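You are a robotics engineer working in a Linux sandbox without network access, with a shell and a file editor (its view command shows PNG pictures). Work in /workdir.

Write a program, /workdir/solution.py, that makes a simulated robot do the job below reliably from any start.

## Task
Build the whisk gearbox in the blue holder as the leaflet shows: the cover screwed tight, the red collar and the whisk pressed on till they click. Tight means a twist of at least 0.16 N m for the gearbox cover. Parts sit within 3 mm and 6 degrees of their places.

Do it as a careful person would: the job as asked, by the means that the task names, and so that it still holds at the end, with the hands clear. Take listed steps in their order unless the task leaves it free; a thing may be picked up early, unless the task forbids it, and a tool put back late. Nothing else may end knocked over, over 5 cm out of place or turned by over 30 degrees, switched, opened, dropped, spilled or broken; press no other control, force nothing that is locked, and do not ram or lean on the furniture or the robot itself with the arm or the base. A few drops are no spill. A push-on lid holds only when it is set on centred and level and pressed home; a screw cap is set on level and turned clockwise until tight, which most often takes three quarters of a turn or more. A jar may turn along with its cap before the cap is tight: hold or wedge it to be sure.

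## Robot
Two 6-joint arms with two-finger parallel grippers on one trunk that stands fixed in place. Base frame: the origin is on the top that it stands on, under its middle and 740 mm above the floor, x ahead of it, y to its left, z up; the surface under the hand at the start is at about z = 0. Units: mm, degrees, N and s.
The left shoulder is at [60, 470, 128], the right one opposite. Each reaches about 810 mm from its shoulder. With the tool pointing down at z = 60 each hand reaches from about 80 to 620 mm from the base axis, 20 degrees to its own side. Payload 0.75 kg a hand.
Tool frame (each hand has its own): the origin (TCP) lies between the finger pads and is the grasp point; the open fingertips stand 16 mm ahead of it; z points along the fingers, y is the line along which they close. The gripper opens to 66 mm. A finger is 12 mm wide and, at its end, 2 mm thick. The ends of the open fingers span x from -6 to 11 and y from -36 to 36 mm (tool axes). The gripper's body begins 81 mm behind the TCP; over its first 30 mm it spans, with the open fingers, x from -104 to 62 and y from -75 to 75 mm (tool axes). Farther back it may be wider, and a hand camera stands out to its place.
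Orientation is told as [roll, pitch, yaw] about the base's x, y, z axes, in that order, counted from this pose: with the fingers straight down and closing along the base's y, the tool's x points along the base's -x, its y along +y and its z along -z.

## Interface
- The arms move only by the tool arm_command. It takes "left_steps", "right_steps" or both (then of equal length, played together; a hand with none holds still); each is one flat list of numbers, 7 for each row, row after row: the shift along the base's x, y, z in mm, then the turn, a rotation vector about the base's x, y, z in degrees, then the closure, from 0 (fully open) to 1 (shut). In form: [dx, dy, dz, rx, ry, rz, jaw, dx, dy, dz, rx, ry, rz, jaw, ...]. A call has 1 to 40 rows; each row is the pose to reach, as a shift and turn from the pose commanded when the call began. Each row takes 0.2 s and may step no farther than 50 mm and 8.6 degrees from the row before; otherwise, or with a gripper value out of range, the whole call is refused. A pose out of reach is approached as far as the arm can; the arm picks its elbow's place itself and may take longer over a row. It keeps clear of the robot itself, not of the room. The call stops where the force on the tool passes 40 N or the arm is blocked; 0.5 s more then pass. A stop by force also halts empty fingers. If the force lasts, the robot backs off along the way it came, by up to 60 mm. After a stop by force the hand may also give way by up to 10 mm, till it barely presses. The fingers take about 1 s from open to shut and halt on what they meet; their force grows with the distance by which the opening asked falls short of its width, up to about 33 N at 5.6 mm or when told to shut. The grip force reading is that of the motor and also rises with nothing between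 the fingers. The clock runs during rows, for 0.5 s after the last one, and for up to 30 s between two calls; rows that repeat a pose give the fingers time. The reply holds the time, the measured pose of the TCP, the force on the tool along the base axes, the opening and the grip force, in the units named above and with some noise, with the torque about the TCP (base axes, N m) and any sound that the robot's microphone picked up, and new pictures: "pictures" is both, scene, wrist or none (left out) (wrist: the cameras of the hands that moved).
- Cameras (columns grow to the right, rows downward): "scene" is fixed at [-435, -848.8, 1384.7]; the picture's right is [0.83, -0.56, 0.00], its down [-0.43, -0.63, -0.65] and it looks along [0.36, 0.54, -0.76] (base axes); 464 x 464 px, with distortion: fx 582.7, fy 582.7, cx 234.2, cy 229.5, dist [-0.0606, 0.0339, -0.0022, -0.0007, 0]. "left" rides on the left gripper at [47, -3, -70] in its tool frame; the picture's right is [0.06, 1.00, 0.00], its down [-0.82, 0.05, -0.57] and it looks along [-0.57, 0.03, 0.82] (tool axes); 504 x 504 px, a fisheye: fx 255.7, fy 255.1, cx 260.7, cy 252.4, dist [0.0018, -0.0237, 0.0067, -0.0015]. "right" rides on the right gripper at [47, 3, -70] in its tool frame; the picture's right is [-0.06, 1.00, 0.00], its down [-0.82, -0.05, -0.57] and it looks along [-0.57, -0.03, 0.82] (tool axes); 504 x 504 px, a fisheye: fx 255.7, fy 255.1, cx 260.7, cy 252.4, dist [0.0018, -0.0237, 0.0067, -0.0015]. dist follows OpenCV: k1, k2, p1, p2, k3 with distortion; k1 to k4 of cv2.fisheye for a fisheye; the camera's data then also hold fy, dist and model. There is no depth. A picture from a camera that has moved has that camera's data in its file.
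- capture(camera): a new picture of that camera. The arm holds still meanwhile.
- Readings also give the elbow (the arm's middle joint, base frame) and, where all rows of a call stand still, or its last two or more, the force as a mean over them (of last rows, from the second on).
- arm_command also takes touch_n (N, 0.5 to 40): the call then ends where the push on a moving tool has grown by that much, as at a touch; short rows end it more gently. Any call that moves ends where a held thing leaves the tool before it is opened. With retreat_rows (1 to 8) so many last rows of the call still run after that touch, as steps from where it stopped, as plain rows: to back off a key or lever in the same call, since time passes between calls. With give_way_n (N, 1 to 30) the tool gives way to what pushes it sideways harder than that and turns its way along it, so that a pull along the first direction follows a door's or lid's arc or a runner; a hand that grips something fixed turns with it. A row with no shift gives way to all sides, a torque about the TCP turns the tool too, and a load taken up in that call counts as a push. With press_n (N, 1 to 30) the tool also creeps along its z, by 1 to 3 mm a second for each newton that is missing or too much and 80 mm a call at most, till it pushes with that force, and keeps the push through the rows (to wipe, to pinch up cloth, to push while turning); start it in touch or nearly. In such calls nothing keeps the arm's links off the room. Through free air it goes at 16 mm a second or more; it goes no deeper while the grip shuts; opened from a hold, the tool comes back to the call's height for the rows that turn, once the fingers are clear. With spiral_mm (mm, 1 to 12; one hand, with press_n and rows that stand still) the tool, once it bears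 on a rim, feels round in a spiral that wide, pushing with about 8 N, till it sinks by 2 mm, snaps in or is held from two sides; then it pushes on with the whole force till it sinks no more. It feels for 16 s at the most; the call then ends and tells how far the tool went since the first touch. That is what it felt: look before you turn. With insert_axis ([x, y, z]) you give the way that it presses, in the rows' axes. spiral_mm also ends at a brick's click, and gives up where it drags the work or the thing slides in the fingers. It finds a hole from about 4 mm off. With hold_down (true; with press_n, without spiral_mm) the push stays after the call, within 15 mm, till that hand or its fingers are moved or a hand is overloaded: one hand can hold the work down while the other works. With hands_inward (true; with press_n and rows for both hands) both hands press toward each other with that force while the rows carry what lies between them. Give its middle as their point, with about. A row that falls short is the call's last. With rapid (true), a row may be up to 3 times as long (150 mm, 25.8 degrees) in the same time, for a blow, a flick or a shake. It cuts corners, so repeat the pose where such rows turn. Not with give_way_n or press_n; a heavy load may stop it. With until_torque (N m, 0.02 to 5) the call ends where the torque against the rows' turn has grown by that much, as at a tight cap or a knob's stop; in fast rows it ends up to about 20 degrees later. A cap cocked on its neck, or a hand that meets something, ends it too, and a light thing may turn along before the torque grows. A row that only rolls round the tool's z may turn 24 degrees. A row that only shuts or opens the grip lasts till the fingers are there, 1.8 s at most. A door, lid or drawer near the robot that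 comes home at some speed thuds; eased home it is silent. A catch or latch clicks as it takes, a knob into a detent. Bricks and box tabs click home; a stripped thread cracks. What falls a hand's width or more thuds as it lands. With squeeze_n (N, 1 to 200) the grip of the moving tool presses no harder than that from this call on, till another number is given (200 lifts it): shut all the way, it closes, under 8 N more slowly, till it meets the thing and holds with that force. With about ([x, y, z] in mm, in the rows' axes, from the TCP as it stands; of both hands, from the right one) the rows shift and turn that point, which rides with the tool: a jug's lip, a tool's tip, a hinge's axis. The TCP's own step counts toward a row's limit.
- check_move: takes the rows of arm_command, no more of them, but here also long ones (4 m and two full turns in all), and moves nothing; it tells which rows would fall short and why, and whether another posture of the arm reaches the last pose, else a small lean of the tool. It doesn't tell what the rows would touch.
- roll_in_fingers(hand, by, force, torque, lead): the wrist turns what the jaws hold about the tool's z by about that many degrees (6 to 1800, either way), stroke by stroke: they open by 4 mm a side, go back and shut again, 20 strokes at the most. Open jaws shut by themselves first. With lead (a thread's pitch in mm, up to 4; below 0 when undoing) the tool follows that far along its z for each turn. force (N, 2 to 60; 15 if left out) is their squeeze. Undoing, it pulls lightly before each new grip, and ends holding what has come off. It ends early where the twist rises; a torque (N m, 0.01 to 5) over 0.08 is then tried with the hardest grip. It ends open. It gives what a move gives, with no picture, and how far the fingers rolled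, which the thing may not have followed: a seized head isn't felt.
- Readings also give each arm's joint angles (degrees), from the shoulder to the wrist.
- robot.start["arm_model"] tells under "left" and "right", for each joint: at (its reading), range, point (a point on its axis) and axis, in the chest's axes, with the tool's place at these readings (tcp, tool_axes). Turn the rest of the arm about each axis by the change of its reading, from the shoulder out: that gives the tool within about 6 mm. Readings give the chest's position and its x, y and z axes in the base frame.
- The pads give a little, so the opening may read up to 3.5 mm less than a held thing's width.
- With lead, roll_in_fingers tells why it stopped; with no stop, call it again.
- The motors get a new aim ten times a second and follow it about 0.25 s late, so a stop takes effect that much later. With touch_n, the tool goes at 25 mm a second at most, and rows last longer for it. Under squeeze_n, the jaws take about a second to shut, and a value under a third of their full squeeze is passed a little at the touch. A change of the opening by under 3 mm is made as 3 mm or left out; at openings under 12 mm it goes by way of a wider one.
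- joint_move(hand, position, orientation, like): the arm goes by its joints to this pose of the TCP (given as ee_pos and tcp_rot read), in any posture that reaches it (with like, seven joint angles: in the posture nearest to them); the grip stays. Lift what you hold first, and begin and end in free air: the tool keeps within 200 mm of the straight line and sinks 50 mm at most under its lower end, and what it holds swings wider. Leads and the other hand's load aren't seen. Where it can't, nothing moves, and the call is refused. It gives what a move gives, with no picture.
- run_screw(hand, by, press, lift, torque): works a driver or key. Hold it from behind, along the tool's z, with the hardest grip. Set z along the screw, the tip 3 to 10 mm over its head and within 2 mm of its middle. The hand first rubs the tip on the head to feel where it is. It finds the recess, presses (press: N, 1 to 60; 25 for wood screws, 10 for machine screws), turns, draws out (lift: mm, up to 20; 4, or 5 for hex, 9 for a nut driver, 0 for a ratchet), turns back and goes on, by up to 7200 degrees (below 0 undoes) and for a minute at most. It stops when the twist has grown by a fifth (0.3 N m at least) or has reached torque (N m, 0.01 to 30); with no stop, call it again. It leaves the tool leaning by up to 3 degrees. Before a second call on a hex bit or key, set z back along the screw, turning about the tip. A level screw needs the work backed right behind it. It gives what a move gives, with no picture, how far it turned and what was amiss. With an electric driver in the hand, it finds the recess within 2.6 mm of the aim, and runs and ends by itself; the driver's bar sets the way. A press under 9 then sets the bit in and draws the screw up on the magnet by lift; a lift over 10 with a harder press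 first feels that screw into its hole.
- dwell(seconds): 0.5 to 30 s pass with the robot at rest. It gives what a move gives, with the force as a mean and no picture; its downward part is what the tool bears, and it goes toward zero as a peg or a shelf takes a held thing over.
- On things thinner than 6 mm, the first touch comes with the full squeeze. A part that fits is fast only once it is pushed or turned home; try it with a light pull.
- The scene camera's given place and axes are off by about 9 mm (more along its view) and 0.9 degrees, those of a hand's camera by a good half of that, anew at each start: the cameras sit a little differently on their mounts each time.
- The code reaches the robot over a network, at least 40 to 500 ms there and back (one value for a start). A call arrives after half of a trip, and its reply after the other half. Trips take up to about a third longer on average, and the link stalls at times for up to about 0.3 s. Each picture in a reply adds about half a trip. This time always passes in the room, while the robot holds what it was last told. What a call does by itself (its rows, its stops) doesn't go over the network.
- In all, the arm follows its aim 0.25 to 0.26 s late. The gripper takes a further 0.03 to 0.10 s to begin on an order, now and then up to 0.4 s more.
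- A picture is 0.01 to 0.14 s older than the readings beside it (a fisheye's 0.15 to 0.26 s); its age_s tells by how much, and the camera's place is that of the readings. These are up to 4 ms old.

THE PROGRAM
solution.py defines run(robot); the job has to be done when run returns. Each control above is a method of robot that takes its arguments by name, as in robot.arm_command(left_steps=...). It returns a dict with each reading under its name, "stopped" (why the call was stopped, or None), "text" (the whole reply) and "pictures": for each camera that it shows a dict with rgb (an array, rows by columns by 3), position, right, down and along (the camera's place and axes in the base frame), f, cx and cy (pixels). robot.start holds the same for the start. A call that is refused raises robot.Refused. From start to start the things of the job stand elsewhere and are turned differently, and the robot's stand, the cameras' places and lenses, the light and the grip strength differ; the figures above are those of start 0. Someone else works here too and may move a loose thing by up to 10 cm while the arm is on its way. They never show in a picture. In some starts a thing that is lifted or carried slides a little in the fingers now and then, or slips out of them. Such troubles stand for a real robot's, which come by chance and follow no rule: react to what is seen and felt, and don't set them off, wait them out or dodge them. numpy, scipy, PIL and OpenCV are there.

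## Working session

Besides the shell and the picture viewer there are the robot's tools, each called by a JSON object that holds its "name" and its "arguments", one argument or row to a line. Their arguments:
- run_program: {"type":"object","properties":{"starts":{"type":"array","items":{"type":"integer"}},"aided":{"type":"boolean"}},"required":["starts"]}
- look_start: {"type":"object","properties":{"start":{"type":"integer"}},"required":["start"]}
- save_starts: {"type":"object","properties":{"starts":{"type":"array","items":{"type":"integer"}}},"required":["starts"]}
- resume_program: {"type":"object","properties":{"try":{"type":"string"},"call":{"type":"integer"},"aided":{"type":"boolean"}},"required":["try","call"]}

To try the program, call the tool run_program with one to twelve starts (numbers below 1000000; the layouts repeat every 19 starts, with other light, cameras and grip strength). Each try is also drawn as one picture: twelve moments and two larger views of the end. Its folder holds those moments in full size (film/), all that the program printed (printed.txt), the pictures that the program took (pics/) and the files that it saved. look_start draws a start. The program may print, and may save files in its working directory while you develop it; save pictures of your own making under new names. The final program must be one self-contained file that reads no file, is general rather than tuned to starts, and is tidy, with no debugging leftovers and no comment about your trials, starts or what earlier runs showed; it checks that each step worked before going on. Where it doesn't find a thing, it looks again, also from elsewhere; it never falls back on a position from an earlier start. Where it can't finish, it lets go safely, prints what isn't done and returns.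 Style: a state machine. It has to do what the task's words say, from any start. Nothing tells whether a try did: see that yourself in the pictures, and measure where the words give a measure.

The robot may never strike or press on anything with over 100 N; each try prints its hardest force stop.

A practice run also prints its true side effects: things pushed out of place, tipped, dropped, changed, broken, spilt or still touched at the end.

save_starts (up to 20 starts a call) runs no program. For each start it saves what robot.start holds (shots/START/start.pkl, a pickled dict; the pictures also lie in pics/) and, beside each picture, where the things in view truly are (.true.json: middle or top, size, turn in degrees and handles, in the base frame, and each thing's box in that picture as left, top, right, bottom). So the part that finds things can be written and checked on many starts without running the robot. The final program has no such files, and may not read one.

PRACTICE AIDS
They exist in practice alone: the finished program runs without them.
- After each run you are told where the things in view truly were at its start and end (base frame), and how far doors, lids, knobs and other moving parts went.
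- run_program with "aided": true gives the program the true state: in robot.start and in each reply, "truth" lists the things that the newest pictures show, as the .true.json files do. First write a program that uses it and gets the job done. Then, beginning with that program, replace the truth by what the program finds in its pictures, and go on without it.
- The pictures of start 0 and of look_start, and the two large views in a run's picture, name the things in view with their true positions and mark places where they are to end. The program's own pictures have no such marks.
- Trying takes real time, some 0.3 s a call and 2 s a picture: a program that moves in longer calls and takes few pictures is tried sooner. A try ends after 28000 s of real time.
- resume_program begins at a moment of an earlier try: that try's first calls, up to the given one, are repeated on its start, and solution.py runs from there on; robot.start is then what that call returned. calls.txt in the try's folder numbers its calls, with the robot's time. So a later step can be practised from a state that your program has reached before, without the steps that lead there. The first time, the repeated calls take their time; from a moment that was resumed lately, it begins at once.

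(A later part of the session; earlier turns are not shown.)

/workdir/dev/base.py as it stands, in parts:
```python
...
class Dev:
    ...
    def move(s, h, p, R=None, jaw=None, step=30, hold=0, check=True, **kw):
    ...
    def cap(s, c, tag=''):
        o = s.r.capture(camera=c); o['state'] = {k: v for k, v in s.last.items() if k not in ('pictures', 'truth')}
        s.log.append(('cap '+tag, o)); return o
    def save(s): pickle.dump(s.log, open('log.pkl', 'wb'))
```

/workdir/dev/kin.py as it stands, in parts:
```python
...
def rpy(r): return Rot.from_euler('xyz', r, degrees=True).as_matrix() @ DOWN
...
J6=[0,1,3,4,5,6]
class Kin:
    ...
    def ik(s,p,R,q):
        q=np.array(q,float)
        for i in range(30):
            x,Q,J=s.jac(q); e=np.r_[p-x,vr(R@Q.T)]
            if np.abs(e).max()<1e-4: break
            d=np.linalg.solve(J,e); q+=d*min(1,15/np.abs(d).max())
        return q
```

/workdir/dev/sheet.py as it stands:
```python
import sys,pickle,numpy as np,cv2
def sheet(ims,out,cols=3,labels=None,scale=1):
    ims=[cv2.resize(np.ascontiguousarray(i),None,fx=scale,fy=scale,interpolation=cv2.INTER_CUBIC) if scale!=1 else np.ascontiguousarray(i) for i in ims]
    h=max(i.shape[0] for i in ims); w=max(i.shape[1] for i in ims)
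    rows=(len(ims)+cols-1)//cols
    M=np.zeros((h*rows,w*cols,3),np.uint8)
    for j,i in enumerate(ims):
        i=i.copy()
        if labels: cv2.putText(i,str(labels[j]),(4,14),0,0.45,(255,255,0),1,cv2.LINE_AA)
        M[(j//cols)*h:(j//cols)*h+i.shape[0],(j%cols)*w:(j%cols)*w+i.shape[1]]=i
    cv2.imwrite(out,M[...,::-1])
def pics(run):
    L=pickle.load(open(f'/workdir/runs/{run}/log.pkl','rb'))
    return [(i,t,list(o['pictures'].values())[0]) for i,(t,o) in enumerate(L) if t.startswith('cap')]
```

{"name": "run_program", "arguments": {
  "starts": [5]
}}

```text
start 5: the program ran to its end; ended at 294 s after 375 calls; force stops 0; side effects: none; picture: runs/006_start5/film.png
truly, at the start (base frame, mm): brass pinion middle [461.0, 98.0, 9.0], turned 29.0 degrees; yellow bell gear middle [188.0, -182.0, 17.0], turned -109.0 degrees; pin deck middle [156.0, -276.0, 17.0], turned -109.0 degrees; spindle gear middle [278.0, -212.0, 24.0], turned -109.0 degrees; brass bush middle [217.0, 325.0, 9.0], turned -72.0 degrees; spindle bearing middle [237.0, 263.0, 8.0], turned -72.0 degrees; white planet gear middle [99.0, 286.0, 9.0], turned -72.0 degrees; black planet gear middle [158.0, 306.0, 9.0], turned -72.0 degrees; white planet gear middle [119.0, 224.0, 9.0], turned -72.0 degrees; black planet gear middle [178.0, 244.0, 9.0], turned -72.0 degrees; white planet gear middle [140.0, 163.0, 9.0], turned -72.0 degrees; black planet gear middle [199.0, 182.0, 9.0], turned -72.0 degrees; gearbox cover middle [246.0, -307.0, 38.0], turned -109.0 degrees; nose collar middle [258.0, 201.0, 9.0], turned -72.0 degrees; wire whisk middle [347.0, -44.0, 24.0], turned 61.0 degrees; gear base middle [250.0, 10.0, 26.0], turned -90.0 degrees
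truly, at the end (base frame, mm): brass pinion middle [461.0, 98.0, 9.0], turned 29.0 degrees; yellow bell gear middle [188.0, -182.0, 17.0], turned -109.0 degrees; pin deck middle [156.0, -276.0, 17.0], turned -109.0 degrees; spindle gear middle [278.0, -212.0, 24.0], turned -109.0 degrees; brass bush middle [217.0, 325.0, 9.0], turned -72.0 degrees; spindle bearing middle [237.0, 263.0, 8.0], turned -72.0 degrees; white planet gear middle [99.0, 286.0, 9.0], turned -72.0 degrees; black planet gear middle [158.0, 306.0, 9.0], turned -72.0 degrees; white planet gear middle [119.0, 224.0, 9.0], turned -72.0 degrees; black planet gear middle [178.0, 244.0, 9.0], turned -72.0 degrees; white planet gear middle [140.0, 163.0, 9.0], turned -72.0 degrees; black planet gear middle [199.0, 182.0, 9.0], turned -72.0 degrees; gearbox cover middle [246.0, -307.0, 38.0], turned -109.0 degrees; nose collar middle [258.0, 201.0, 9.0], turned -72.0 degrees; wire whisk middle [347.0, -44.0, 24.0], turned 61.0 degrees; gear base middle [250.0, 10.0, 26.0], turned -90.0 degrees
{'stopped': None, 'text': 'every row is in reach', 'every row is in reach': '', 'pictures': {}}
{'stopped': None, 'text': 'left hand would fall short: row 2 (row 2: joint 5 at its end (1 is at the shoulder); short by 318.0 mm and 0.0 degrees; no clear posture reaches the last pose from here)', 'left hand would fall short': 'row 2 (row 2: joint 5 at its end (1 is at the shoulder); short by 318.0 mm and 0.0 degrees; no clear posture reaches the last pose from here)', 'pictures': {}}
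[249.5, 8.2, 94.4] [1.6, 5.4, 0.1]
[249.6, 8.2, 94.5] [2.3, 4.3, 0.5]
[249.6, 8.2, 94.6] [1.0, 3.5, -0.3]
[247.9, 13.2, 95.4] [0.4, -1.9, -0.4]
[247.9, 13.1, 95.5] [0.0, -1.3, -0.1]
[247.9, 13.1, 95.5] [0.6, -1.6, 0.4]
moves 371 379.92780327796936 293.4
2.2686522006988525
1.9143481254577637
1.3843097686767578
```

```bash
cd /workdir/dev; python3 -c "import matplotlib; print(matplotlib.__version__)"; cat > plot.py <<'EOF'
import numpy as np,cv2
COL=[(200,0,0),(0,150,0),(0,0,220),(200,120,0),(150,0,150),(0,150,150),(0,0,0)]
def panel(series,w=500,h=240,title='',dots=True):
    im=np.full((h,w,3),255,np.uint8)
    X=np.concatenate([np.asarray(s[0],float) for s in series]);Y=np.concatenate([np.asarray(s[1],float) for s in series])
    x0,x1,y0,y1=np.nanmin(X),np.nanmax(X),np.nanmin(Y),np.nanmax(Y)
    if x1==x0:x1+=1
    if y1==y0:y1+=1
    f=lambda x,y:(int(45+(x-x0)/(x1-x0)*(w-55)),int(h-18-(y-y0)/(y1-y0)*(h-38)))
    for t in np.linspace(0,1,5):
        y=y0+t*(y1-y0);x=x0+t*(x1-x0)
        cv2.line(im,f(x0,y),f(x1,y),(225,225,225)); cv2.putText(im,f'{y:.2f}',(0,f(x0,y)[1]+4),0,0.35,(0,0,0),1,cv2.LINE_AA)
        cv2.line(im,f(x,y0),f(x,y1),(225,225,225)); cv2.putText(im,f'{x:.1f}',(f(x,y0)[0]-16,h-4),0,0.35,(0,0,0),1,cv2.LINE_AA)
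    for k,s in enumerate(series):
        P=[f(x,y) for x,y in zip(s[0],s[1]) if np.isfinite(y)]
        if len(s)<3: cv2.polylines(im,[np.array(P)],False,COL[k%7],1,cv2.LINE_AA)
        if dots or len(s)>2:
            for p in P: cv2.circle(im,p,1 if len(s)<3 else 2,COL[k%7],-1)
    cv2.putText(im,title,(50,12),0,0.42,(0,0,0),1,cv2.LINE_AA)
    return im
EOF
python3 -c "
from kin import *
from plot import *
from sheet import *
np.set_printoptions(precision=2,suppress=True,linewidth=160)
L=pickle.load(open('../runs/006_start5/log.pkl','rb'))
ims=[]
for h in ('right','left'):
    k=Kin(L[0][1],h); C=[];M=[]
    for t,o in L:
        if t=='move' and o['cmd'][0]==h and abs(o['cmd'][1][1])<100:
            q0=np.array(o[h+'_joint angles'])[J6]
            C.append(k.ik(*o['cmd'][1:],q0)); M.append(k.ik(np.array(o[h+'_ee_pos']),rpy(o[h+'_tcp_rot']),q0))
    C=np.array(C);M=np.array(M);n=np.arange(len(C))
    for j in range(6): ims.append(panel([(n,C[:,j]),(n,M[:,j])],760,200,f'{h} j{j}'))
sheet([ims[j+6*i] for j in range(6) for i in range(2)],'../v/a.png',2)
"
```

```text
Traceback (most recent call last):
  File "<string>", line 1, in <module>
    import matplotlib; print(matplotlib.__version__)
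    ^^^^^^^^^^^^^^^^^
ModuleNotFoundError: No module named 'matplotlib'
```

View /workdir/v/a.png

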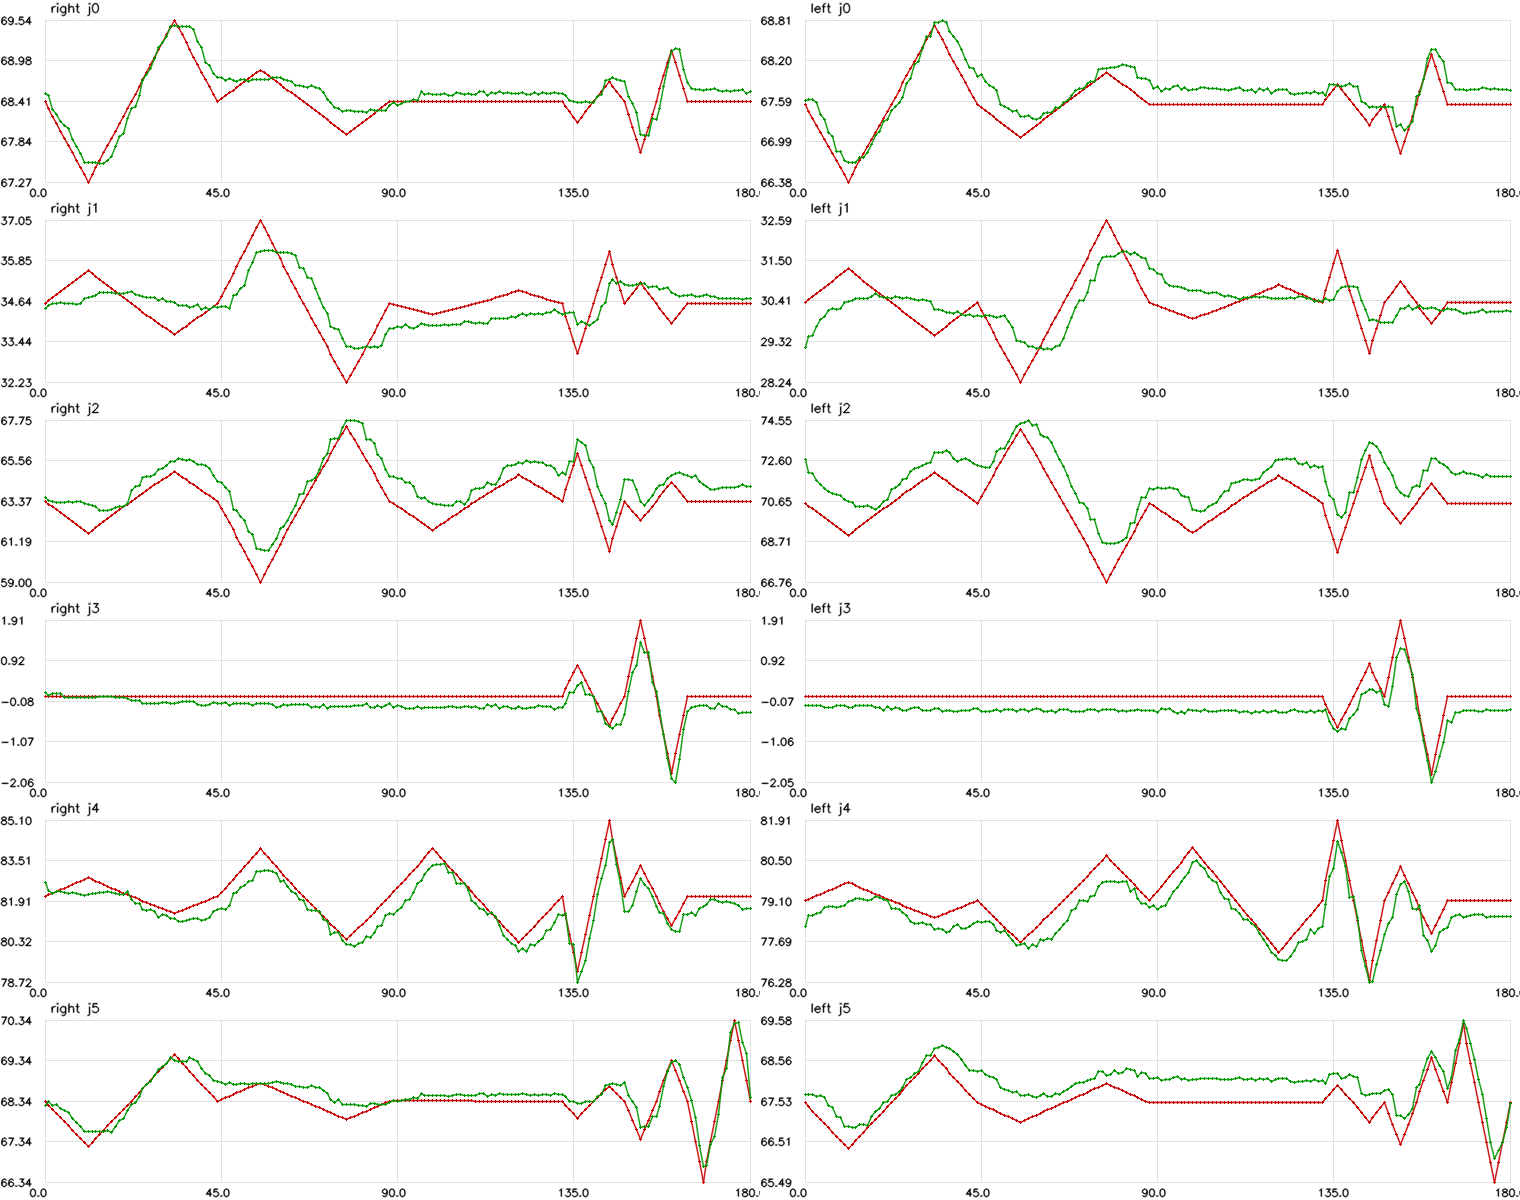

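```bash
cd /workdir/dev; python3 -c "
from kin import *
import pickle
np.set_printoptions(precision=2,suppress=True,linewidth=200)
L=pickle.load(open('../runs/006_start5/log.pkl','rb'))
h='right'
k=Kin(L[0][1],h); C=[];M=[];F=[];P=[]
for t,o in L:
    if t=='move' and o['cmd'][0]==h and abs(o['cmd'][1][1])<100:
        q0=np.array(o[h+'_joint angles'])[J6]
        C.append(k.ik(*o['cmd'][1:],q0)); M.append(k.ik(np.array(o[h+'_ee_pos']),rpy(o[h+'_tcp_rot']),q0)); F.append(o[h+'_force']);P.append(o[h+'_ee_pos'])
C=np.array(C);M=np.array(M);F=np.array(F);P=np.array(P)
for j,a,b in ((0,8,36),(1,52,82),(2,52,82),(4,52,82)):
    print(j,'dC',np.diff(C[a:b,j])); print('  dM',np.diff(M[a:b,j])); print('  M-C',(M-C)[a:b,j])
print(P[88:133].T); print(F[88:133].T)
print(np.array([o['clock'] for t,o in L[3:20]]))
"
```

```text
0 dC [-0.1 -0.1 -0.1  0.1  0.1  0.1  0.1  0.1  0.1  0.1  0.1  0.1  0.1  0.1  0.1  0.1  0.1  0.1  0.1  0.1  0.1  0.1  0.1  0.1  0.1 -0.1 -0.1]
  dM [-0.11 -0.12 -0.01  0.   -0.01 -0.01  0.    0.04  0.06  0.14  0.14  0.05  0.21  0.14  0.03  0.15  0.2   0.09  0.08  0.14  0.16  0.06  0.09  0.15  0.01 -0.02  0.  ]
  M-C [ 0.2   0.19  0.18  0.27  0.17  0.07 -0.04 -0.14 -0.21 -0.25 -0.22 -0.18 -0.23 -0.13 -0.09 -0.17 -0.12 -0.02 -0.03 -0.05 -0.02  0.03 -0.01 -0.02  0.02 -0.07  0.01  0.12]
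1 dC [ 0.23  0.23  0.23 -0.23 -0.23 -0.23 -0.23 -0.23 -0.23 -0.22 -0.22 -0.22 -0.22 -0.22 -0.22 -0.22 -0.22 -0.21 -0.21 -0.21 -0.21 -0.21 -0.21 -0.21 -0.21  0.21  0.21  0.21  0.21]
  dM [ 0.24  0.32  0.02  0.02  0.01 -0.01 -0.04 -0.02 -0.    0.02 -0.02 -0.06 -0.35 -0.04 -0.28 -0.03 -0.28 -0.31 -0.26 -0.19 -0.38 -0.06 -0.02 -0.28 -0.22 -0.01 -0.06  0.01  0.01]
  M-C [-0.82 -0.81 -0.73 -0.94 -0.68 -0.44 -0.22 -0.03  0.18  0.4   0.64  0.84  1.    0.87  1.05  0.99  1.17  1.11  1.02  0.97  0.99  0.81  0.96  1.15  1.08  1.07  0.85  0.58  0.39  0.18]
2 dC [-0.41 -0.41 -0.41  0.41  0.41  0.41  0.4   0.4   0.4   0.39  0.39  0.39  0.38  0.38  0.38  0.38  0.37  0.37  0.37  0.37  0.36  0.36  0.36  0.36  0.35 -0.35 -0.36 -0.36 -0.36]
  dM [-0.18 -0.77 -0.04 -0.05 -0.02  0.37  0.32  0.55  0.1   0.32  0.41  0.36  0.6   0.09  0.62  0.04  0.17  0.46  0.6   0.24  0.8   0.01  0.01  0.58  0.4  -0.02  0.05 -0.1  -0.07]
  M-C [1.51 1.73 1.37 1.75 1.28 0.85 0.82 0.73 0.88 0.59 0.52 0.54 0.52 0.73 0.44 0.68 0.35 0.14 0.23 0.46 0.34 0.77 0.42 0.07 0.29 0.34 0.67 1.08 1.34 1.63]
4 dC [ 0.17  0.18  0.18 -0.18 -0.18 -0.17 -0.17 -0.17 -0.17 -0.17 -0.17 -0.17 -0.16 -0.16 -0.16 -0.16 -0.16 -0.16 -0.15 -0.15 -0.15 -0.15 -0.15 -0.15 -0.15  0.15  0.15  0.15  0.15]
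  dM [ 0.04  0.36  0.02  0.03  0.01 -0.04 -0.09 -0.31  0.03 -0.24 -0.17 -0.08 -0.25 -0.05 -0.35 -0.04  0.01 -0.06 -0.3  -0.08 -0.51  0.05  0.01 -0.3  -0.18  0.03 -0.08  0.09  0.06]
  M-C [-0.76 -0.9  -0.72 -0.88 -0.67 -0.48 -0.35 -0.27 -0.41 -0.21 -0.28 -0.28 -0.2  -0.28 -0.17 -0.35 -0.24 -0.07  0.03 -0.11 -0.04 -0.4  -0.2  -0.04 -0.19 -0.22 -0.34 -0.57 -0.63 -0.72]
[[250.  250.  250.  249.8 249.7 249.6 249.4 249.7 248.8 248.7 248.7 248.8 248.8 248.8 248.8 249.3 249.3 249.3 249.4 249.7 249.5 249.4 249.4 249.4 249.4 249.4 249.3 249.4 249.4 249.1 248.9 249.4
  249.4 249.4 249.4 249.5 249.3 249.  248.9 248.7 248.5 248.6 248.6 248.7 248.6]
 [  6.8   6.9   6.7   6.4   6.5   6.3   6.5   7.3   7.6   6.7   6.8   6.8   6.9   6.9   7.    7.9   8.    8.6   8.6   9.3   9.2   8.4   8.6   9.1   9.    8.6   8.9   9.2   9.1   8.2   8.1   8.6
    8.5   8.9   8.8   8.4   8.    7.9   7.6   7.3   6.8   6.8   6.5   6.9   6.6]
 [ 99.6  99.7  99.7  99.8 100.4 101.  102.5 104.6 104.5 104.6 105.7 106.6 106.7 106.8 106.8 106.8 106.7 105.7 105.6 105.6 104.2 101.9 101.7 101.5 101.3 100.2  99.4  99.1  97.5  94.7  93.9  93.5
   93.3  92.4  92.2  91.8  91.8  91.9  91.9  92.   92.4  92.5  92.6  95.   95.1]]
[[ -3.5  -3.8  -3.   -4.6  -3.2  -3.   -2.9  -1.8  -1.2  -3.3  -2.5  -3.2  -1.6  -1.3  -0.8   1.   -0.8   0.    0.1   0.3   1.    1.4   0.8  -0.1   0.1   1.3  -0.9  -0.3   0.4   0.6   0.8   0.5
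    0.6   0.   -1.1  -2.5  -3.   -2.3  -1.5  -2.1  -3.2  -2.4  -2.7  -3.9  -2.7]
 [-10.8 -11.   -8.7  -8.5  -8.2  -8.4  -7.5  -5.7  -3.7  -7.5  -7.4  -7.4  -5.8  -4.5  -2.5   3.1  -1.3   0.6   1.1   2.3   2.    3.7   0.5   0.1   0.2   2.5  -2.3   0.2   2.4   2.3   3.7   2.2
    1.7   1.5  -3.6  -7.   -8.2  -5.7  -6.   -4.1  -9.   -8.   -6.6  -8.1  -5.6]
 [ -2.5  -1.6  -1.3  -2.   -2.8  -2.6  -2.5  -2.6  -2.1  -3.   -3.3  -3.   -1.6  -0.7   0.7   2.9   2.5   1.4   1.7   3.3   3.5   3.2   2.6   2.6   3.1   3.    2.4   3.4   3.5   2.4   2.7   2.8
    2.4   3.6   1.3  -0.2  -0.5  -1.1  -0.2  -1.1  -1.7  -2.4  -2.6  -2.5  -2.9]]
[ 4.4  5.2  5.9  6.7  7.4  8.2  8.9  9.7 10.5 11.2 12.  12.8 13.5 14.3 15.1 15.8 16.6]
```

```bash
cd /workdir; sed -i "s/if 'short by' in c\['text'\].*/if 'fall short' in c['text']:/" dev/base.py; cat > dev/e4.py <<'EOF'
def run(robot):
    d = Dev(robot); d.quiet = True
    d.move('left', [250, 280, 200], rpy([0, 0, 0]))
    def look(h, c, z, yaw, back, pitch=0, tag=''):
        a = np.radians(yaw)
        if d.move(h, [c[0]+back*np.cos(a), c[1]+back*np.sin(a), z], rpy([0, pitch, yaw]), step=45, pictures=h) is not None:
            o = d.last; o['state'] = {k: v for k, v in o.items() if k not in ('pictures', 'truth')}
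            d.log[-1] = ('cap '+tag, o)
    T = {}
    for t in robot.start['truth']: T.setdefault(t['name'], t['centre'])
    B = (250, 10)
    for h, s in (('right', 1), ('left', -1)):
        for z, yaw, back, pitch in ((200, 0, 40, 0), (130, 0, 40, 0), (80, 0, 0, 0), (80, 60*s, 0, 0), (80, 60*s, 40, 0), (80, 120*s, 0, 0), (80, -60*s, 0, 0), (130, 60*s, 0, 0), (130, 60*s, 0, 15), (130, 60*s, -30, -20), (80, 0, 0, 0)):
            look(h, B, z, yaw, back, pitch, 'base')
        if h == 'right':
            d.move(h, [250, -100, 140], rpy([0, 0, 0]))
            look(h, (230, -245), 200, 0, 40, tag='wtray')
            for n, z, yaw in (('yellow bell gear', 55, 0), ('spindle gear', 72, 60), ('pin deck', 55, 60), ('gearbox cover', 100, 0)):
                c = T[n]
                d.move(h, [c[0], c[1], 110], rpy([0, 0, yaw]))
                look(h, c, z, yaw, 45, tag=n)
                look(h, c, z, yaw, 0, tag=n)
                look(h, c, z+25, yaw, -45, -20, tag=n)
                d.move(h, [c[0], c[1], 110], rpy([0, 0, yaw]))
            d.move(h, [260, -210, 90], rpy([0, 0, 0]))
            for j in (0, 0.3, 0.6, 0.8, 1.0):
                d.move(h, [300, -180, 90], jaw=j, hold=4); d.cap(h, 'jaw')
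            d.move(h, [250, -280, 200], jaw=0)
    d.move(h, [250, 150, 140], rpy([0, 0, 0]))
    look(h, (200, 245), 200, 0, 40, tag='btray')
    look(h, (200, 245), 130, -60, 40, tag='btray')
    for n in ('white planet gear', 'black planet gear', 'brass bush', 'spindle bearing', 'nose collar', 'brass pinion'):
        yaw = -45 if 'pinion' in n else 0
        d.move(h, [T[n][0], T[n][1], 60], rpy([0, 0, yaw]))
        look(h, T[n], 42, yaw, 45 if 'pinion' not in n else 10, tag=n)
        look(h, T[n], 42, yaw, -10, tag=n)
    look(h, T['brass pinion'], 45, -45, -35, -25, tag='brass pinion')
    d.move(h, [380, 60, 110], rpy([0, 0, -45]))
    look(h, (347, -44), 90, -45, -20, tag='whisk')
    d.move(h, [220, 230, 90], rpy([0, 0, 0]))
    for j in (0, 0.3, 0.6, 0.8, 1.0):
        d.move(h, [180, 230, 70], jaw=j, hold=4); d.cap(h, 'jaw')
    d.move(h, [250, 280, 200], jaw=0)
    for c, z in (((380, -70), 70), ((350, -20), 70), ((380, -90), 50)): look('right', c, z, 30, 0, tag='whisk')
    d.save()
EOF
cat dev/base.py dev/e4.py > solution.py
```

```text
(no output)
```

{"name": "run_program", "arguments": {
  "starts": [5,24],
  "aided": true
}}

```text
start 5: the program crashed; ended at 2 s after 4 calls; force stops 0; side effects: none; picture: runs/007_start5/film.png
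truly, at the start (base frame, mm): brass pinion middle [461.0, 98.0, 9.0], turned 29.0 degrees; yellow bell gear middle [188.0, -182.0, 17.0], turned -109.0 degrees; pin deck middle [156.0, -276.0, 17.0], turned -109.0 degrees; spindle gear middle [278.0, -212.0, 24.0], turned -109.0 degrees; brass bush middle [217.0, 325.0, 9.0], turned -72.0 degrees; spindle bearing middle [237.0, 263.0, 8.0], turned -72.0 degrees; white planet gear middle [99.0, 286.0, 9.0], turned -72.0 degrees; black planet gear middle [158.0, 306.0, 9.0], turned -72.0 degrees; white planet gear middle [119.0, 224.0, 9.0], turned -72.0 degrees; black planet gear middle [178.0, 244.0, 9.0], turned -72.0 degrees; white planet gear middle [140.0, 163.0, 9.0], turned -72.0 degrees; black planet gear middle [199.0, 182.0, 9.0], turned -72.0 degrees; gearbox cover middle [246.0, -307.0, 38.0], turned -109.0 degrees; nose collar middle [258.0, 201.0, 9.0], turned -72.0 degrees; wire whisk middle [347.0, -44.0, 24.0], turned 61.0 degrees; gear base middle [250.0, 10.0, 26.0], turned -90.0 degrees
truly, at the end (base frame, mm): brass pinion middle [461.0, 98.0, 9.0], turned 29.0 degrees; yellow bell gear middle [188.0, -182.0, 17.0], turned -109.0 degrees; pin deck middle [156.0, -276.0, 17.0], turned -109.0 degrees; spindle gear middle [278.0, -212.0, 24.0], turned -109.0 degrees; brass bush middle [217.0, 325.0, 9.0], turned -72.0 degrees; spindle bearing middle [237.0, 263.0, 8.0], turned -72.0 degrees; white planet gear middle [99.0, 286.0, 9.0], turned -72.0 degrees; black planet gear middle [158.0, 306.0, 9.0], turned -72.0 degrees; white planet gear middle [119.0, 224.0, 9.0], turned -72.0 degrees; black planet gear middle [178.0, 244.0, 9.0], turned -72.0 degrees; white planet gear middle [140.0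, 163.0, 9.0], turned -72.0 degrees; black planet gear middle [199.0, 182.0, 9.0], turned -72.0 degrees; gearbox cover middle [246.0, -307.0, 38.0], turned -109.0 degrees; nose collar middle [258.0, 201.0, 9.0], turned -72.0 degrees; wire whisk middle [347.0, -44.0, 24.0], turned 61.0 degrees; blue gear tray middle [178.0, 244.0, 8.0], turned -72.0 degrees
Traceback (most recent call last):
  File "solution.py", line 46, in run
    look(h, B, z, yaw, back, pitch, 'base')
    ~~~~^^^^^^^^^^^^^^^^^^^^^^^^^^^^^^^^^^^
  File "solution.py", line 38, in look
    if d.move(h, [c[0]+back*np.cos(a), c[1]+back*np.sin(a), z], rpy([0, pitch, yaw]), step=45, pictures=h) is not None:
       ~~~~~~^^^^^^^^^^^^^^^^^^^^^^^^^^^^^^^^^^^^^^^^^^^^^^^^^^^^^^^^^^^^^^^^^^^^^^^^^^^^^^^^^^^^^^^^^^^^^
  File "solution.py", line 24, in move
    o = s.rec('move', s.r.arm_command(**flat, **kw))
                      ~~~~~~~~~~~~~~~^^^^^^^^^^^^^^
Refused: pictures must be both, scene, wrist or none

start 24: the program crashed; ended at 3 s after 4 calls; force stops 0; side effects: none; picture: runs/007_start24/film.png
truly, at the start (base frame, mm): brass pinion middle [461.0, 98.0, 9.0], turned 29.0 degrees; yellow bell gear middle [188.0, -182.0, 17.0], turned -109.0 degrees; pin deck middle [156.0, -276.0, 17.0], turned -109.0 degrees; spindle gear middle [278.0, -212.0, 24.0], turned -109.0 degrees; brass bush middle [217.0, 325.0, 9.0], turned -72.0 degrees; spindle bearing middle [237.0, 263.0, 8.0], turned -72.0 degrees; white planet gear middle [99.0, 286.0, 9.0], turned -72.0 degrees; black planet gear middle [158.0, 306.0, 9.0], turned -72.0 degrees; white planet gear middle [119.0, 225.0, 9.0], turned -72.0 degrees; black planet gear middle [178.0, 244.0, 9.0], turned -72.0 degrees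; white planet gear middle [140.0, 163.0, 9.0], turned -72.0 degrees; black planet gear middle [199.0, 182.0, 9.0], turned -72.0 degrees; gearbox cover middle [246.0, -307.0, 38.0], turned -109.0 degrees; nose collar middle [257.0, 201.0, 9.0], turned -72.0 degrees; wire whisk middle [347.0, -44.0, 24.0], turned 61.0 degrees; gear base middle [250.0, 10.0, 26.0], turned -90.0 degrees
truly, at the end (base frame, mm): brass pinion middle [461.0, 98.0, 9.0], turned 29.0 degrees; yellow bell gear middle [188.0, -182.0, 17.0], turned -109.0 degrees; pin deck middle [156.0, -276.0, 17.0], turned -109.0 degrees; spindle gear middle [278.0, -212.0, 24.0], turned -109.0 degrees; brass bush middle [217.0, 325.0, 9.0], turned -72.0 degrees; spindle bearing middle [237.0, 263.0, 8.0], turned -72.0 degrees; white planet gear middle [99.0, 286.0, 9.0], turned -72.0 degrees; black planet gear middle [158.0, 306.0, 9.0], turned -72.0 degrees; white planet gear middle [119.0, 225.0, 9.0], turned -72.0 degrees; black planet gear middle [178.0, 244.0, 9.0], turned -72.0 degrees; white planet gear middle [140.0, 163.0, 9.0], turned -72.0 degrees; black planet gear middle [199.0, 182.0, 9.0], turned -72.0 degrees; gearbox cover middle [246.0, -307.0, 38.0], turned -109.0 degrees; nose collar middle [257.0, 201.0, 9.0], turned -72.0 degrees; wire whisk middle [347.0, -44.0, 24.0], turned 61.0 degrees; blue gear tray middle [178.0, 244.0, 8.0], turned -72.0 degrees
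Traceback (most recent call last):
  File "solution.py", line 46, in run
    look(h, B, z, yaw, back, pitch, 'base')
    ~~~~^^^^^^^^^^^^^^^^^^^^^^^^^^^^^^^^^^^
  File "solution.py", line 38, in look
    if d.move(h, [c[0]+back*np.cos(a), c[1]+back*np.sin(a), z], rpy([0, pitch, yaw]), step=45, pictures=h) is not None:
       ~~~~~~^^^^^^^^^^^^^^^^^^^^^^^^^^^^^^^^^^^^^^^^^^^^^^^^^^^^^^^^^^^^^^^^^^^^^^^^^^^^^^^^^^^^^^^^^^^^^
  File "solution.py", line 24, in move
    o = s.rec('move', s.r.arm_command(**flat, **kw))
                      ~~~~~~~~~~~~~~~^^^^^^^^^^^^^^
Refused: pictures must be both, scene, wrist or none
```

```bash
cd /workdir; sed -i "s/step=45, pictures=h)/step=45, hold=1, pictures='wrist')/" dev/e4.py; cat dev/base.py dev/e4.py > solution.py
```

```text
(no output)
```

{"name": "run_program", "arguments": {
  "starts": [5,24],
  "aided": true
}}

```text
start 5: the program ran to its end; ended at 149 s after 179 calls; force stops 0; side effects: none; picture: runs/008_start5/film.png
truly, at the start (base frame, mm): brass pinion middle [461.0, 98.0, 9.0], turned 29.0 degrees; yellow bell gear middle [188.0, -182.0, 17.0], turned -109.0 degrees; pin deck middle [156.0, -276.0, 17.0], turned -109.0 degrees; spindle gear middle [278.0, -212.0, 24.0], turned -109.0 degrees; brass bush middle [217.0, 325.0, 9.0], turned -72.0 degrees; spindle bearing middle [237.0, 263.0, 8.0], turned -72.0 degrees; white planet gear middle [99.0, 286.0, 9.0], turned -72.0 degrees; black planet gear middle [158.0, 306.0, 9.0], turned -72.0 degrees; white planet gear middle [119.0, 224.0, 9.0], turned -72.0 degrees; black planet gear middle [178.0, 244.0, 9.0], turned -72.0 degrees; white planet gear middle [140.0, 163.0, 9.0], turned -72.0 degrees; black planet gear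 middle [199.0, 182.0, 9.0], turned -72.0 degrees; gearbox cover middle [246.0, -307.0, 38.0], turned -109.0 degrees; nose collar middle [258.0, 201.0, 9.0], turned -72.0 degrees; wire whisk middle [347.0, -44.0, 24.0], turned 61.0 degrees; gear base middle [250.0, 10.0, 26.0], turned -90.0 degrees
truly, at the end (base frame, mm): brass pinion middle [461.0, 98.0, 9.0], turned 29.0 degrees; yellow bell gear middle [188.0, -182.0, 17.0], turned -109.0 degrees; pin deck middle [156.0, -276.0, 17.0], turned -109.0 degrees; spindle gear middle [278.0, -212.0, 24.0], turned -109.0 degrees; brass bush middle [217.0, 325.0, 9.0], turned -72.0 degrees; spindle bearing middle [188.0, 292.0, 8.0], turned -72.0 degrees; white planet gear middle [99.0, 286.0, 9.0], turned -72.0 degrees; black planet gear middle [158.0, 306.0, 9.0], turned -72.0 degrees; white planet gear middle [119.0, 224.0, 9.0], turned -72.0 degrees; black planet gear middle [178.0, 244.0, 9.0], turned -72.0 degrees; white planet gear middle [140.0, 163.0, 9.0], turned -72.0 degrees; black planet gear middle [199.0, 182.0, 9.0], turned -72.0 degrees; gearbox cover middle [246.0, -307.0, 38.0], turned -109.0 degrees; nose collar middle [258.0, 201.0, 9.0], turned -72.0 degrees; wire whisk middle [347.0, -74.0, 15.0], turned 9.0 degrees; whisk block middle [375.0, 10.0, 9.0], turned -90.0 degrees
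SKIP right [np.float64(143.0), np.float64(-182.0), 80] right hand would fall short: row 2, 3, 4 (row 2: the arm would meet the robot's body; short by 7.0 mm and 3.0 degrees; no clear posture reaches the last pose from here; it does with the tool turned by [-20.0, 21.0, -7.0] degrees about the base axes)
SKIP left [99.0, 286.0, 60] left hand would fall short: row 9 (row 9: the arm would meet the robot's body; short by 9.0 mm and 3.0 degrees; no clear posture reaches the last pose from here; it does with the tool turned by [-15.0, 0.0, 0.0] degrees about the base axes)
SKIP left [np.float64(89.0), np.float64(286.0), 42] left hand would fall short: row 2, 3 (row 2: the arm would meet the robot's body; short by 16.0 mm and 0.0 degrees; no clear posture reaches the last pose from here; it does with the tool turned by [-11.0, 11.0, 0.0] degrees about the base axes)

start 24: the program ran to its end; ended at 192 s after 179 calls; force stops 0; side effects: none; picture: runs/008_start24/film.png
truly, at the start (base frame, mm): brass pinion middle [461.0, 98.0, 9.0], turned 29.0 degrees; yellow bell gear middle [188.0, -182.0, 17.0], turned -109.0 degrees; pin deck middle [156.0, -276.0, 17.0], turned -109.0 degrees; spindle gear middle [278.0, -212.0, 24.0], turned -109.0 degrees; brass bush middle [217.0, 325.0, 9.0], turned -72.0 degrees; spindle bearing middle [237.0, 263.0, 8.0], turned -72.0 degrees; white planet gear middle [99.0, 286.0, 9.0], turned -72.0 degrees; black planet gear middle [158.0, 306.0, 9.0], turned -72.0 degrees; white planet gear middle [119.0, 225.0, 9.0], turned -72.0 degrees; black planet gear middle [178.0, 244.0, 9.0], turned -72.0 degrees; white planet gear middle [140.0, 163.0, 9.0], turned -72.0 degrees; black planet gear middle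 [199.0, 182.0, 9.0], turned -72.0 degrees; gearbox cover middle [246.0, -307.0, 38.0], turned -109.0 degrees; nose collar middle [257.0, 201.0, 9.0], turned -72.0 degrees; wire whisk middle [347.0, -44.0, 24.0], turned 61.0 degrees; gear base middle [250.0, 10.0, 26.0], turned -90.0 degrees
truly, at the end (base frame, mm): brass pinion middle [461.0, 98.0, 9.0], turned 29.0 degrees; yellow bell gear middle [188.0, -182.0, 17.0], turned -109.0 degrees; pin deck middle [156.0, -276.0, 17.0], turned -109.0 degrees; spindle gear middle [278.0, -212.0, 24.0], turned -109.0 degrees; brass bush middle [217.0, 325.0, 9.0], turned -72.0 degrees; spindle bearing middle [237.0, 263.0, 8.0], turned -72.0 degrees; white planet gear middle [99.0, 286.0, 9.0], turned -72.0 degrees; black planet gear middle [158.0, 306.0, 9.0], turned -72.0 degrees; white planet gear middle [119.0, 225.0, 9.0], turned -72.0 degrees; black planet gear middle [178.0, 244.0, 9.0], turned -72.0 degrees; white planet gear middle [140.0, 163.0, 9.0], turned -72.0 degrees; black planet gear middle [199.0, 182.0, 9.0], turned -72.0 degrees; gearbox cover middle [246.0, -307.0, 38.0], turned -109.0 degrees; nose collar middle [257.0, 201.0, 9.0], turned -72.0 degrees; wire whisk middle [341.0, -75.0, 15.0], turned -33.0 degrees; whisk block middle [375.0, 10.0, 9.0], turned -90.0 degrees
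SKIP right [np.float64(143.0), np.float64(-182.0), 80] right hand would fall short: row 2, 3, 4 (row 2: the arm would meet the robot's body; short by 8.0 mm and 3.0 degrees; no clear posture reaches the last pose from here; it does with the tool turned by [-20.0, 21.0, -7.0] degrees about the base axes)
SKIP left [99.0, 286.0, 60] left hand would fall short: row 9 (row 9: the arm would meet the robot's body; short by 9.0 mm and 3.0 degrees; no clear posture reaches the last pose from here; it does with the tool turned by [-15.0, 0.0, 0.0] degrees about the base axes)
SKIP left [np.float64(89.0), np.float64(286.0), 42] left hand would fall short: row 2, 3 (row 2: the arm would meet the robot's body; short by 16.0 mm and 0.0 degrees; no clear posture reaches the last pose from here; it does with the tool turned by [-11.0, 11.0, 0.0] degrees about the base axes)
```

```bash
ls -la --time-style=full-iso /workdir/runs/008*/{solution.py,log.pkl,film.png}
```

```text
-rw-r--r-- 1 agent agent  1149485 1970-01-01 00:00:00.000000000 +0000 /workdir/runs/008_start24/film.png
-rw-r--r-- 1 agent agent 49851578 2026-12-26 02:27:45.512318239 +0000 /workdir/runs/008_start24/log.pkl
-rw-r--r-- 1 agent agent     4409 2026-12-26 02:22:09.318368473 +0000 /workdir/runs/008_start24/solution.py
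-rw-r--r-- 1 agent agent  1227702 1970-01-01 00:00:00.000000000 +0000 /workdir/runs/008_start5/film.png
-rw-r--r-- 1 agent agent 49851874 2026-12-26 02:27:10.048316543 +0000 /workdir/runs/008_start5/log.pkl
-rw-r--r-- 1 agent agent     4409 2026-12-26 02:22:08.922661833 +0000 /workdir/runs/008_start5/solution.py
```

```bash
cd /workdir/dev; python3 -c "
from sheet import *
P=pics('008_start5')
print([(i,t[4:10]) for i,t,p in P])
Q=[x for x in P if any(k in x[1] for k in ('yellow','spindle g','deck','cover'))]
Q+= [x for x in P if 'wtray' in x[1]]
sheet([p['rgb'][::-1,::-1][130:,60:440] for i,t,p in Q[:12]],'../v/a.png',4,[f'{i} {t}' for i,t,p in Q[:12]])
Q=[x for x in P if any(k in x[1] for k in ('planet','bush','bearing','collar','pinion','whisk'))][1:]
sheet([p['rgb'][::-1,::-1][190:,100:400] for i,t,p in Q[:15]],'../v/b.png',5,[f'{i} {t}' for i,t,p in Q[:15]])
"
```

```text
[(2, 'base'), (3, 'base'), (4, 'base'), (5, 'base'), (6, 'base'), (7, 'base'), (8, 'base'), (9, 'base'), (10, 'base'), (11, 'base'), (12, 'base'), (14, 'wtray'), (16, 'yellow'), (17, 'yellow'), (20, 'spindl'), (21, 'spindl'), (22, 'spindl'), (25, 'pin de'), (26, 'pin de'), (27, 'pin de'), (30, 'gearbo'), (31, 'gearbo'), (32, 'gearbo'), (36, 'jaw'), (38, 'jaw'), (40, 'jaw'), (42, 'jaw'), (44, 'jaw'), (46, 'base'), (47, 'base'), (48, 'base'), (49, 'base'), (50, 'base'), (51, 'base'), (52, 'base'), (53, 'base'), (54, 'base'), (55, 'base'), (56, 'base'), (58, 'btray'), (59, 'btray'), (60, 'white '), (62, 'black '), (63, 'black '), (65, 'brass '), (66, 'brass '), (68, 'spindl'), (69, 'spindl'), (71, 'nose c'), (72, 'nose c'), (74, 'brass '), (75, 'brass '), (76, 'brass '), (78, 'whisk'), (81, 'jaw'), (83, 'jaw'), (85, 'jaw'), (87, 'jaw'), (89, 'jaw'), (91, 'whisk'), (92, 'whisk'), (93, 'whisk')]
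```

View /workdir/v/a.png

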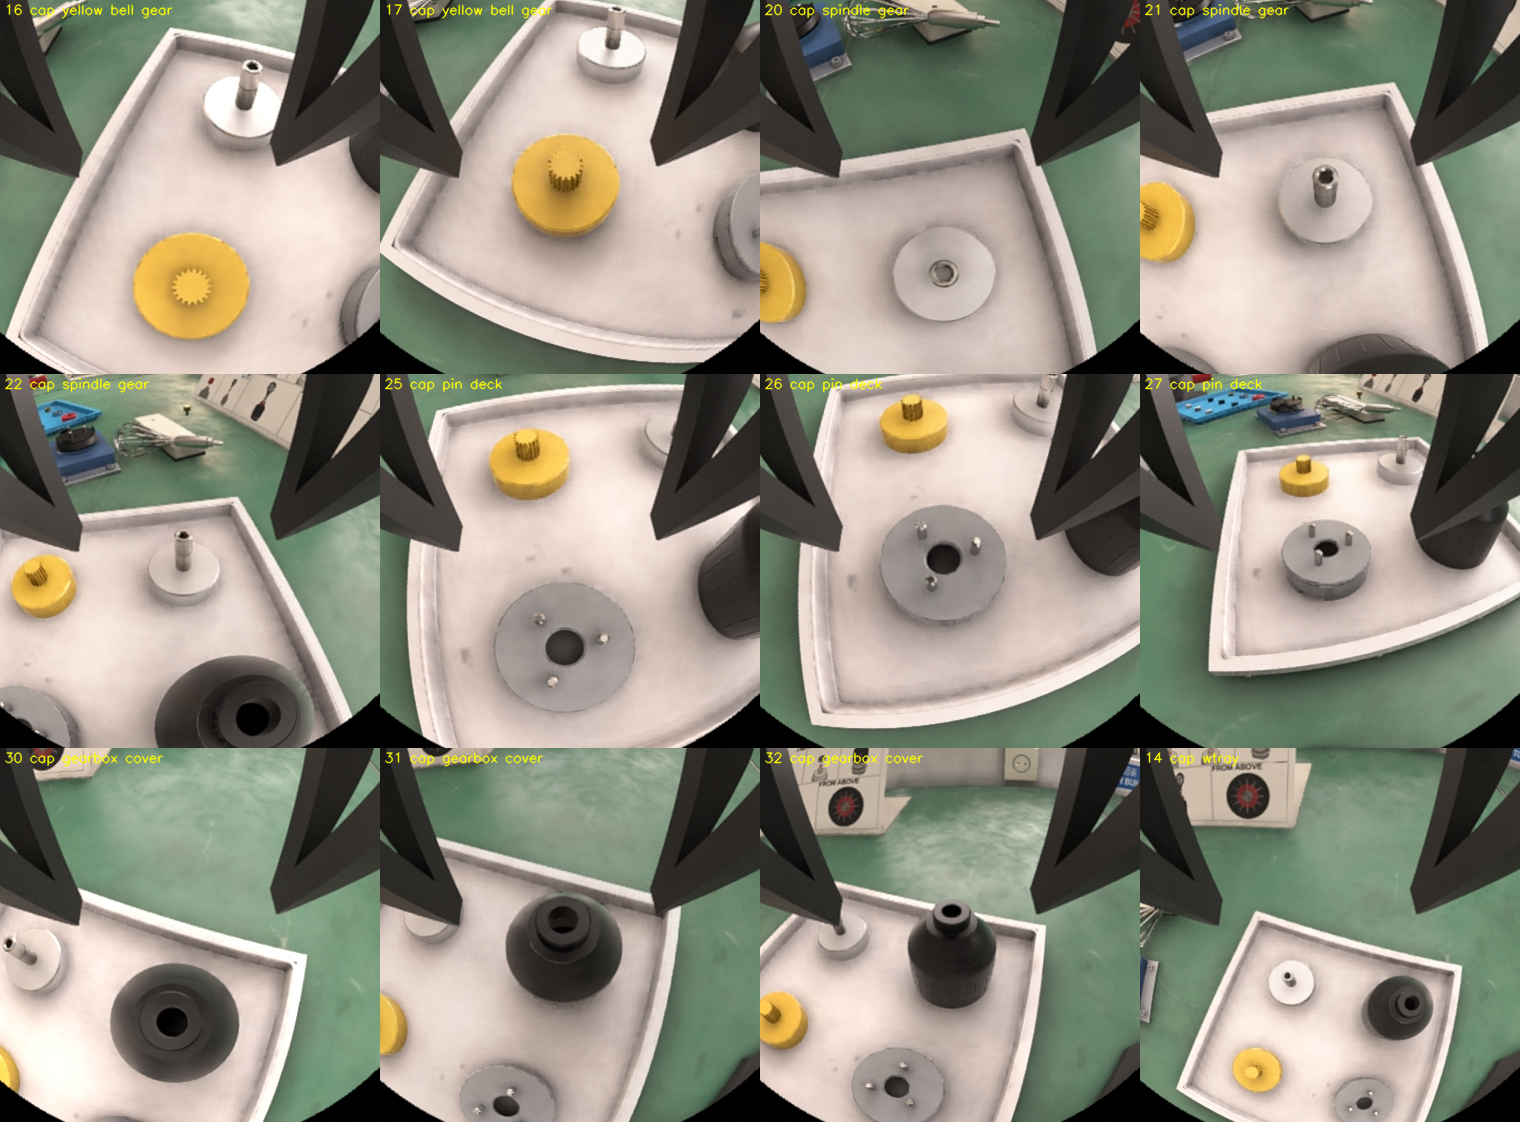

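View /workdir/v/b.png

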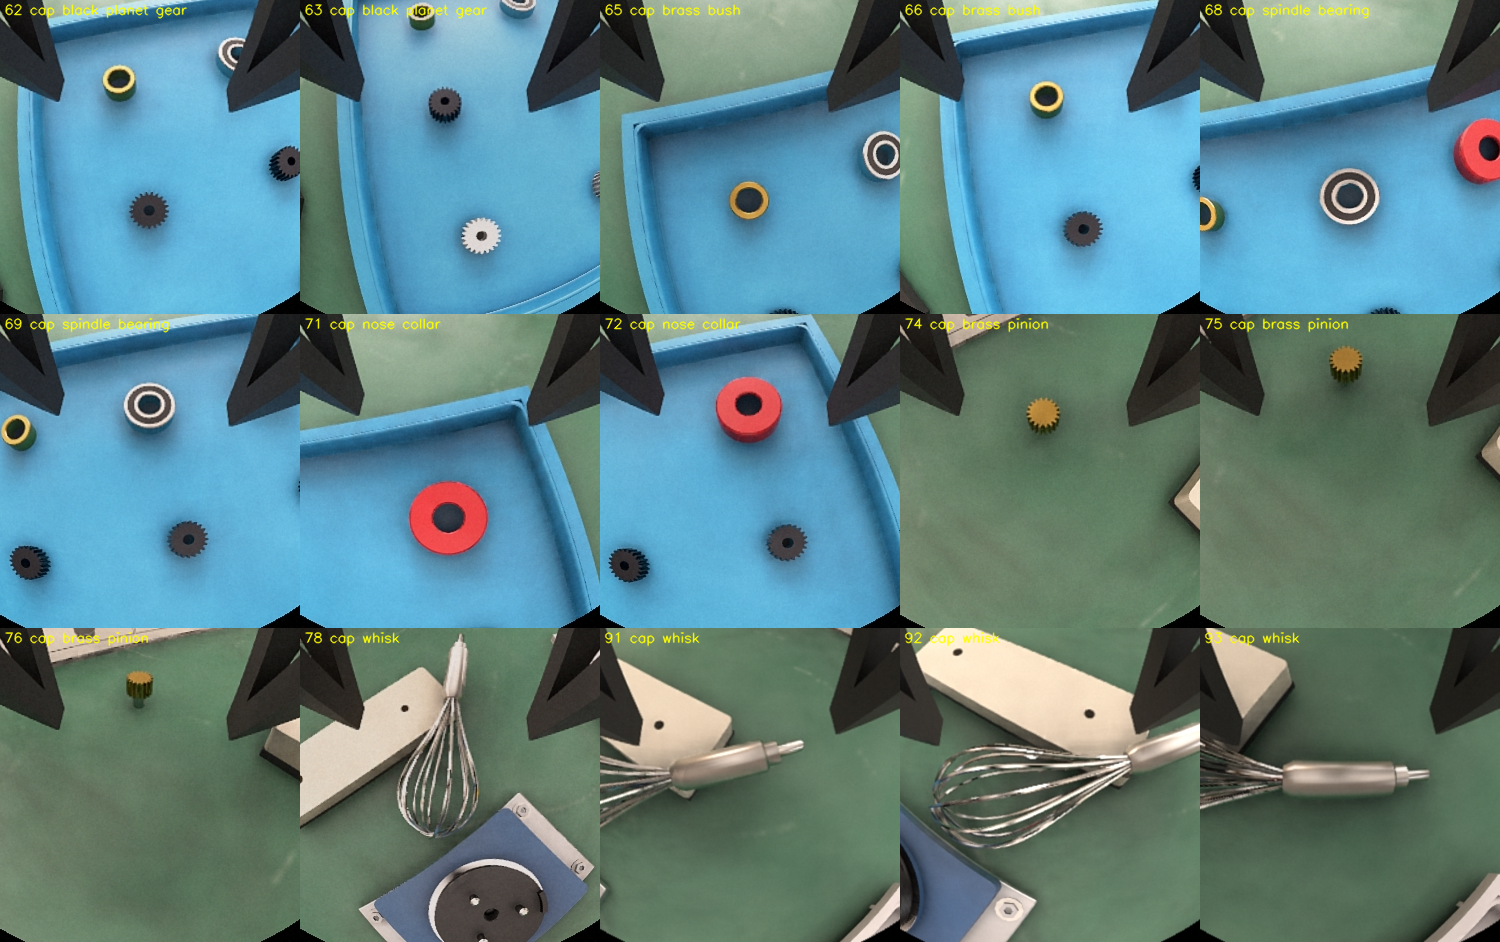

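```bash
cd /workdir/dev; python3 -c "
from sheet import *
L=pickle.load(open('/workdir/runs/008_start5/log.pkl','rb'))
P=pics('008_start5')
Q=[x for x in P if 'jaw' in x[1]]
Q=[Q[k] for k in (0,2,4,5,8,9)]
g=lambda a:(255*(a/255.)**0.6).astype(np.uint8)
sheet([g(p['rgb'][::-1,::-1]) for i,t,p in Q],'../v/a.png',3,[f\"{i} {t} {L[i][1]['state']['right_opening']} {L[i][1]['state']['left_opening']}\" for i,t,p in Q])
for i,t,p in P:
    if 'jaw' in t: s=L[i][1]['state']; print(i,s['right_opening'],s['left_opening'],s['right_finger_force'],s['left_finger_force'])
"
```

```text
36 66.1 66.1 0.2 0.1
38 45.8 66.1 0.1 0.1
40 25.9 66.1 0.0 0.0
42 12.9 66.1 0.0 0.0
44 0.0 66.1 22.8 0.1
81 65.5 66.1 0.1 0.1
83 65.5 45.8 0.0 0.0
85 65.5 25.9 0.1 0.1
87 65.5 12.9 0.1 0.0
89 65.5 0.0 0.1 22.6
```

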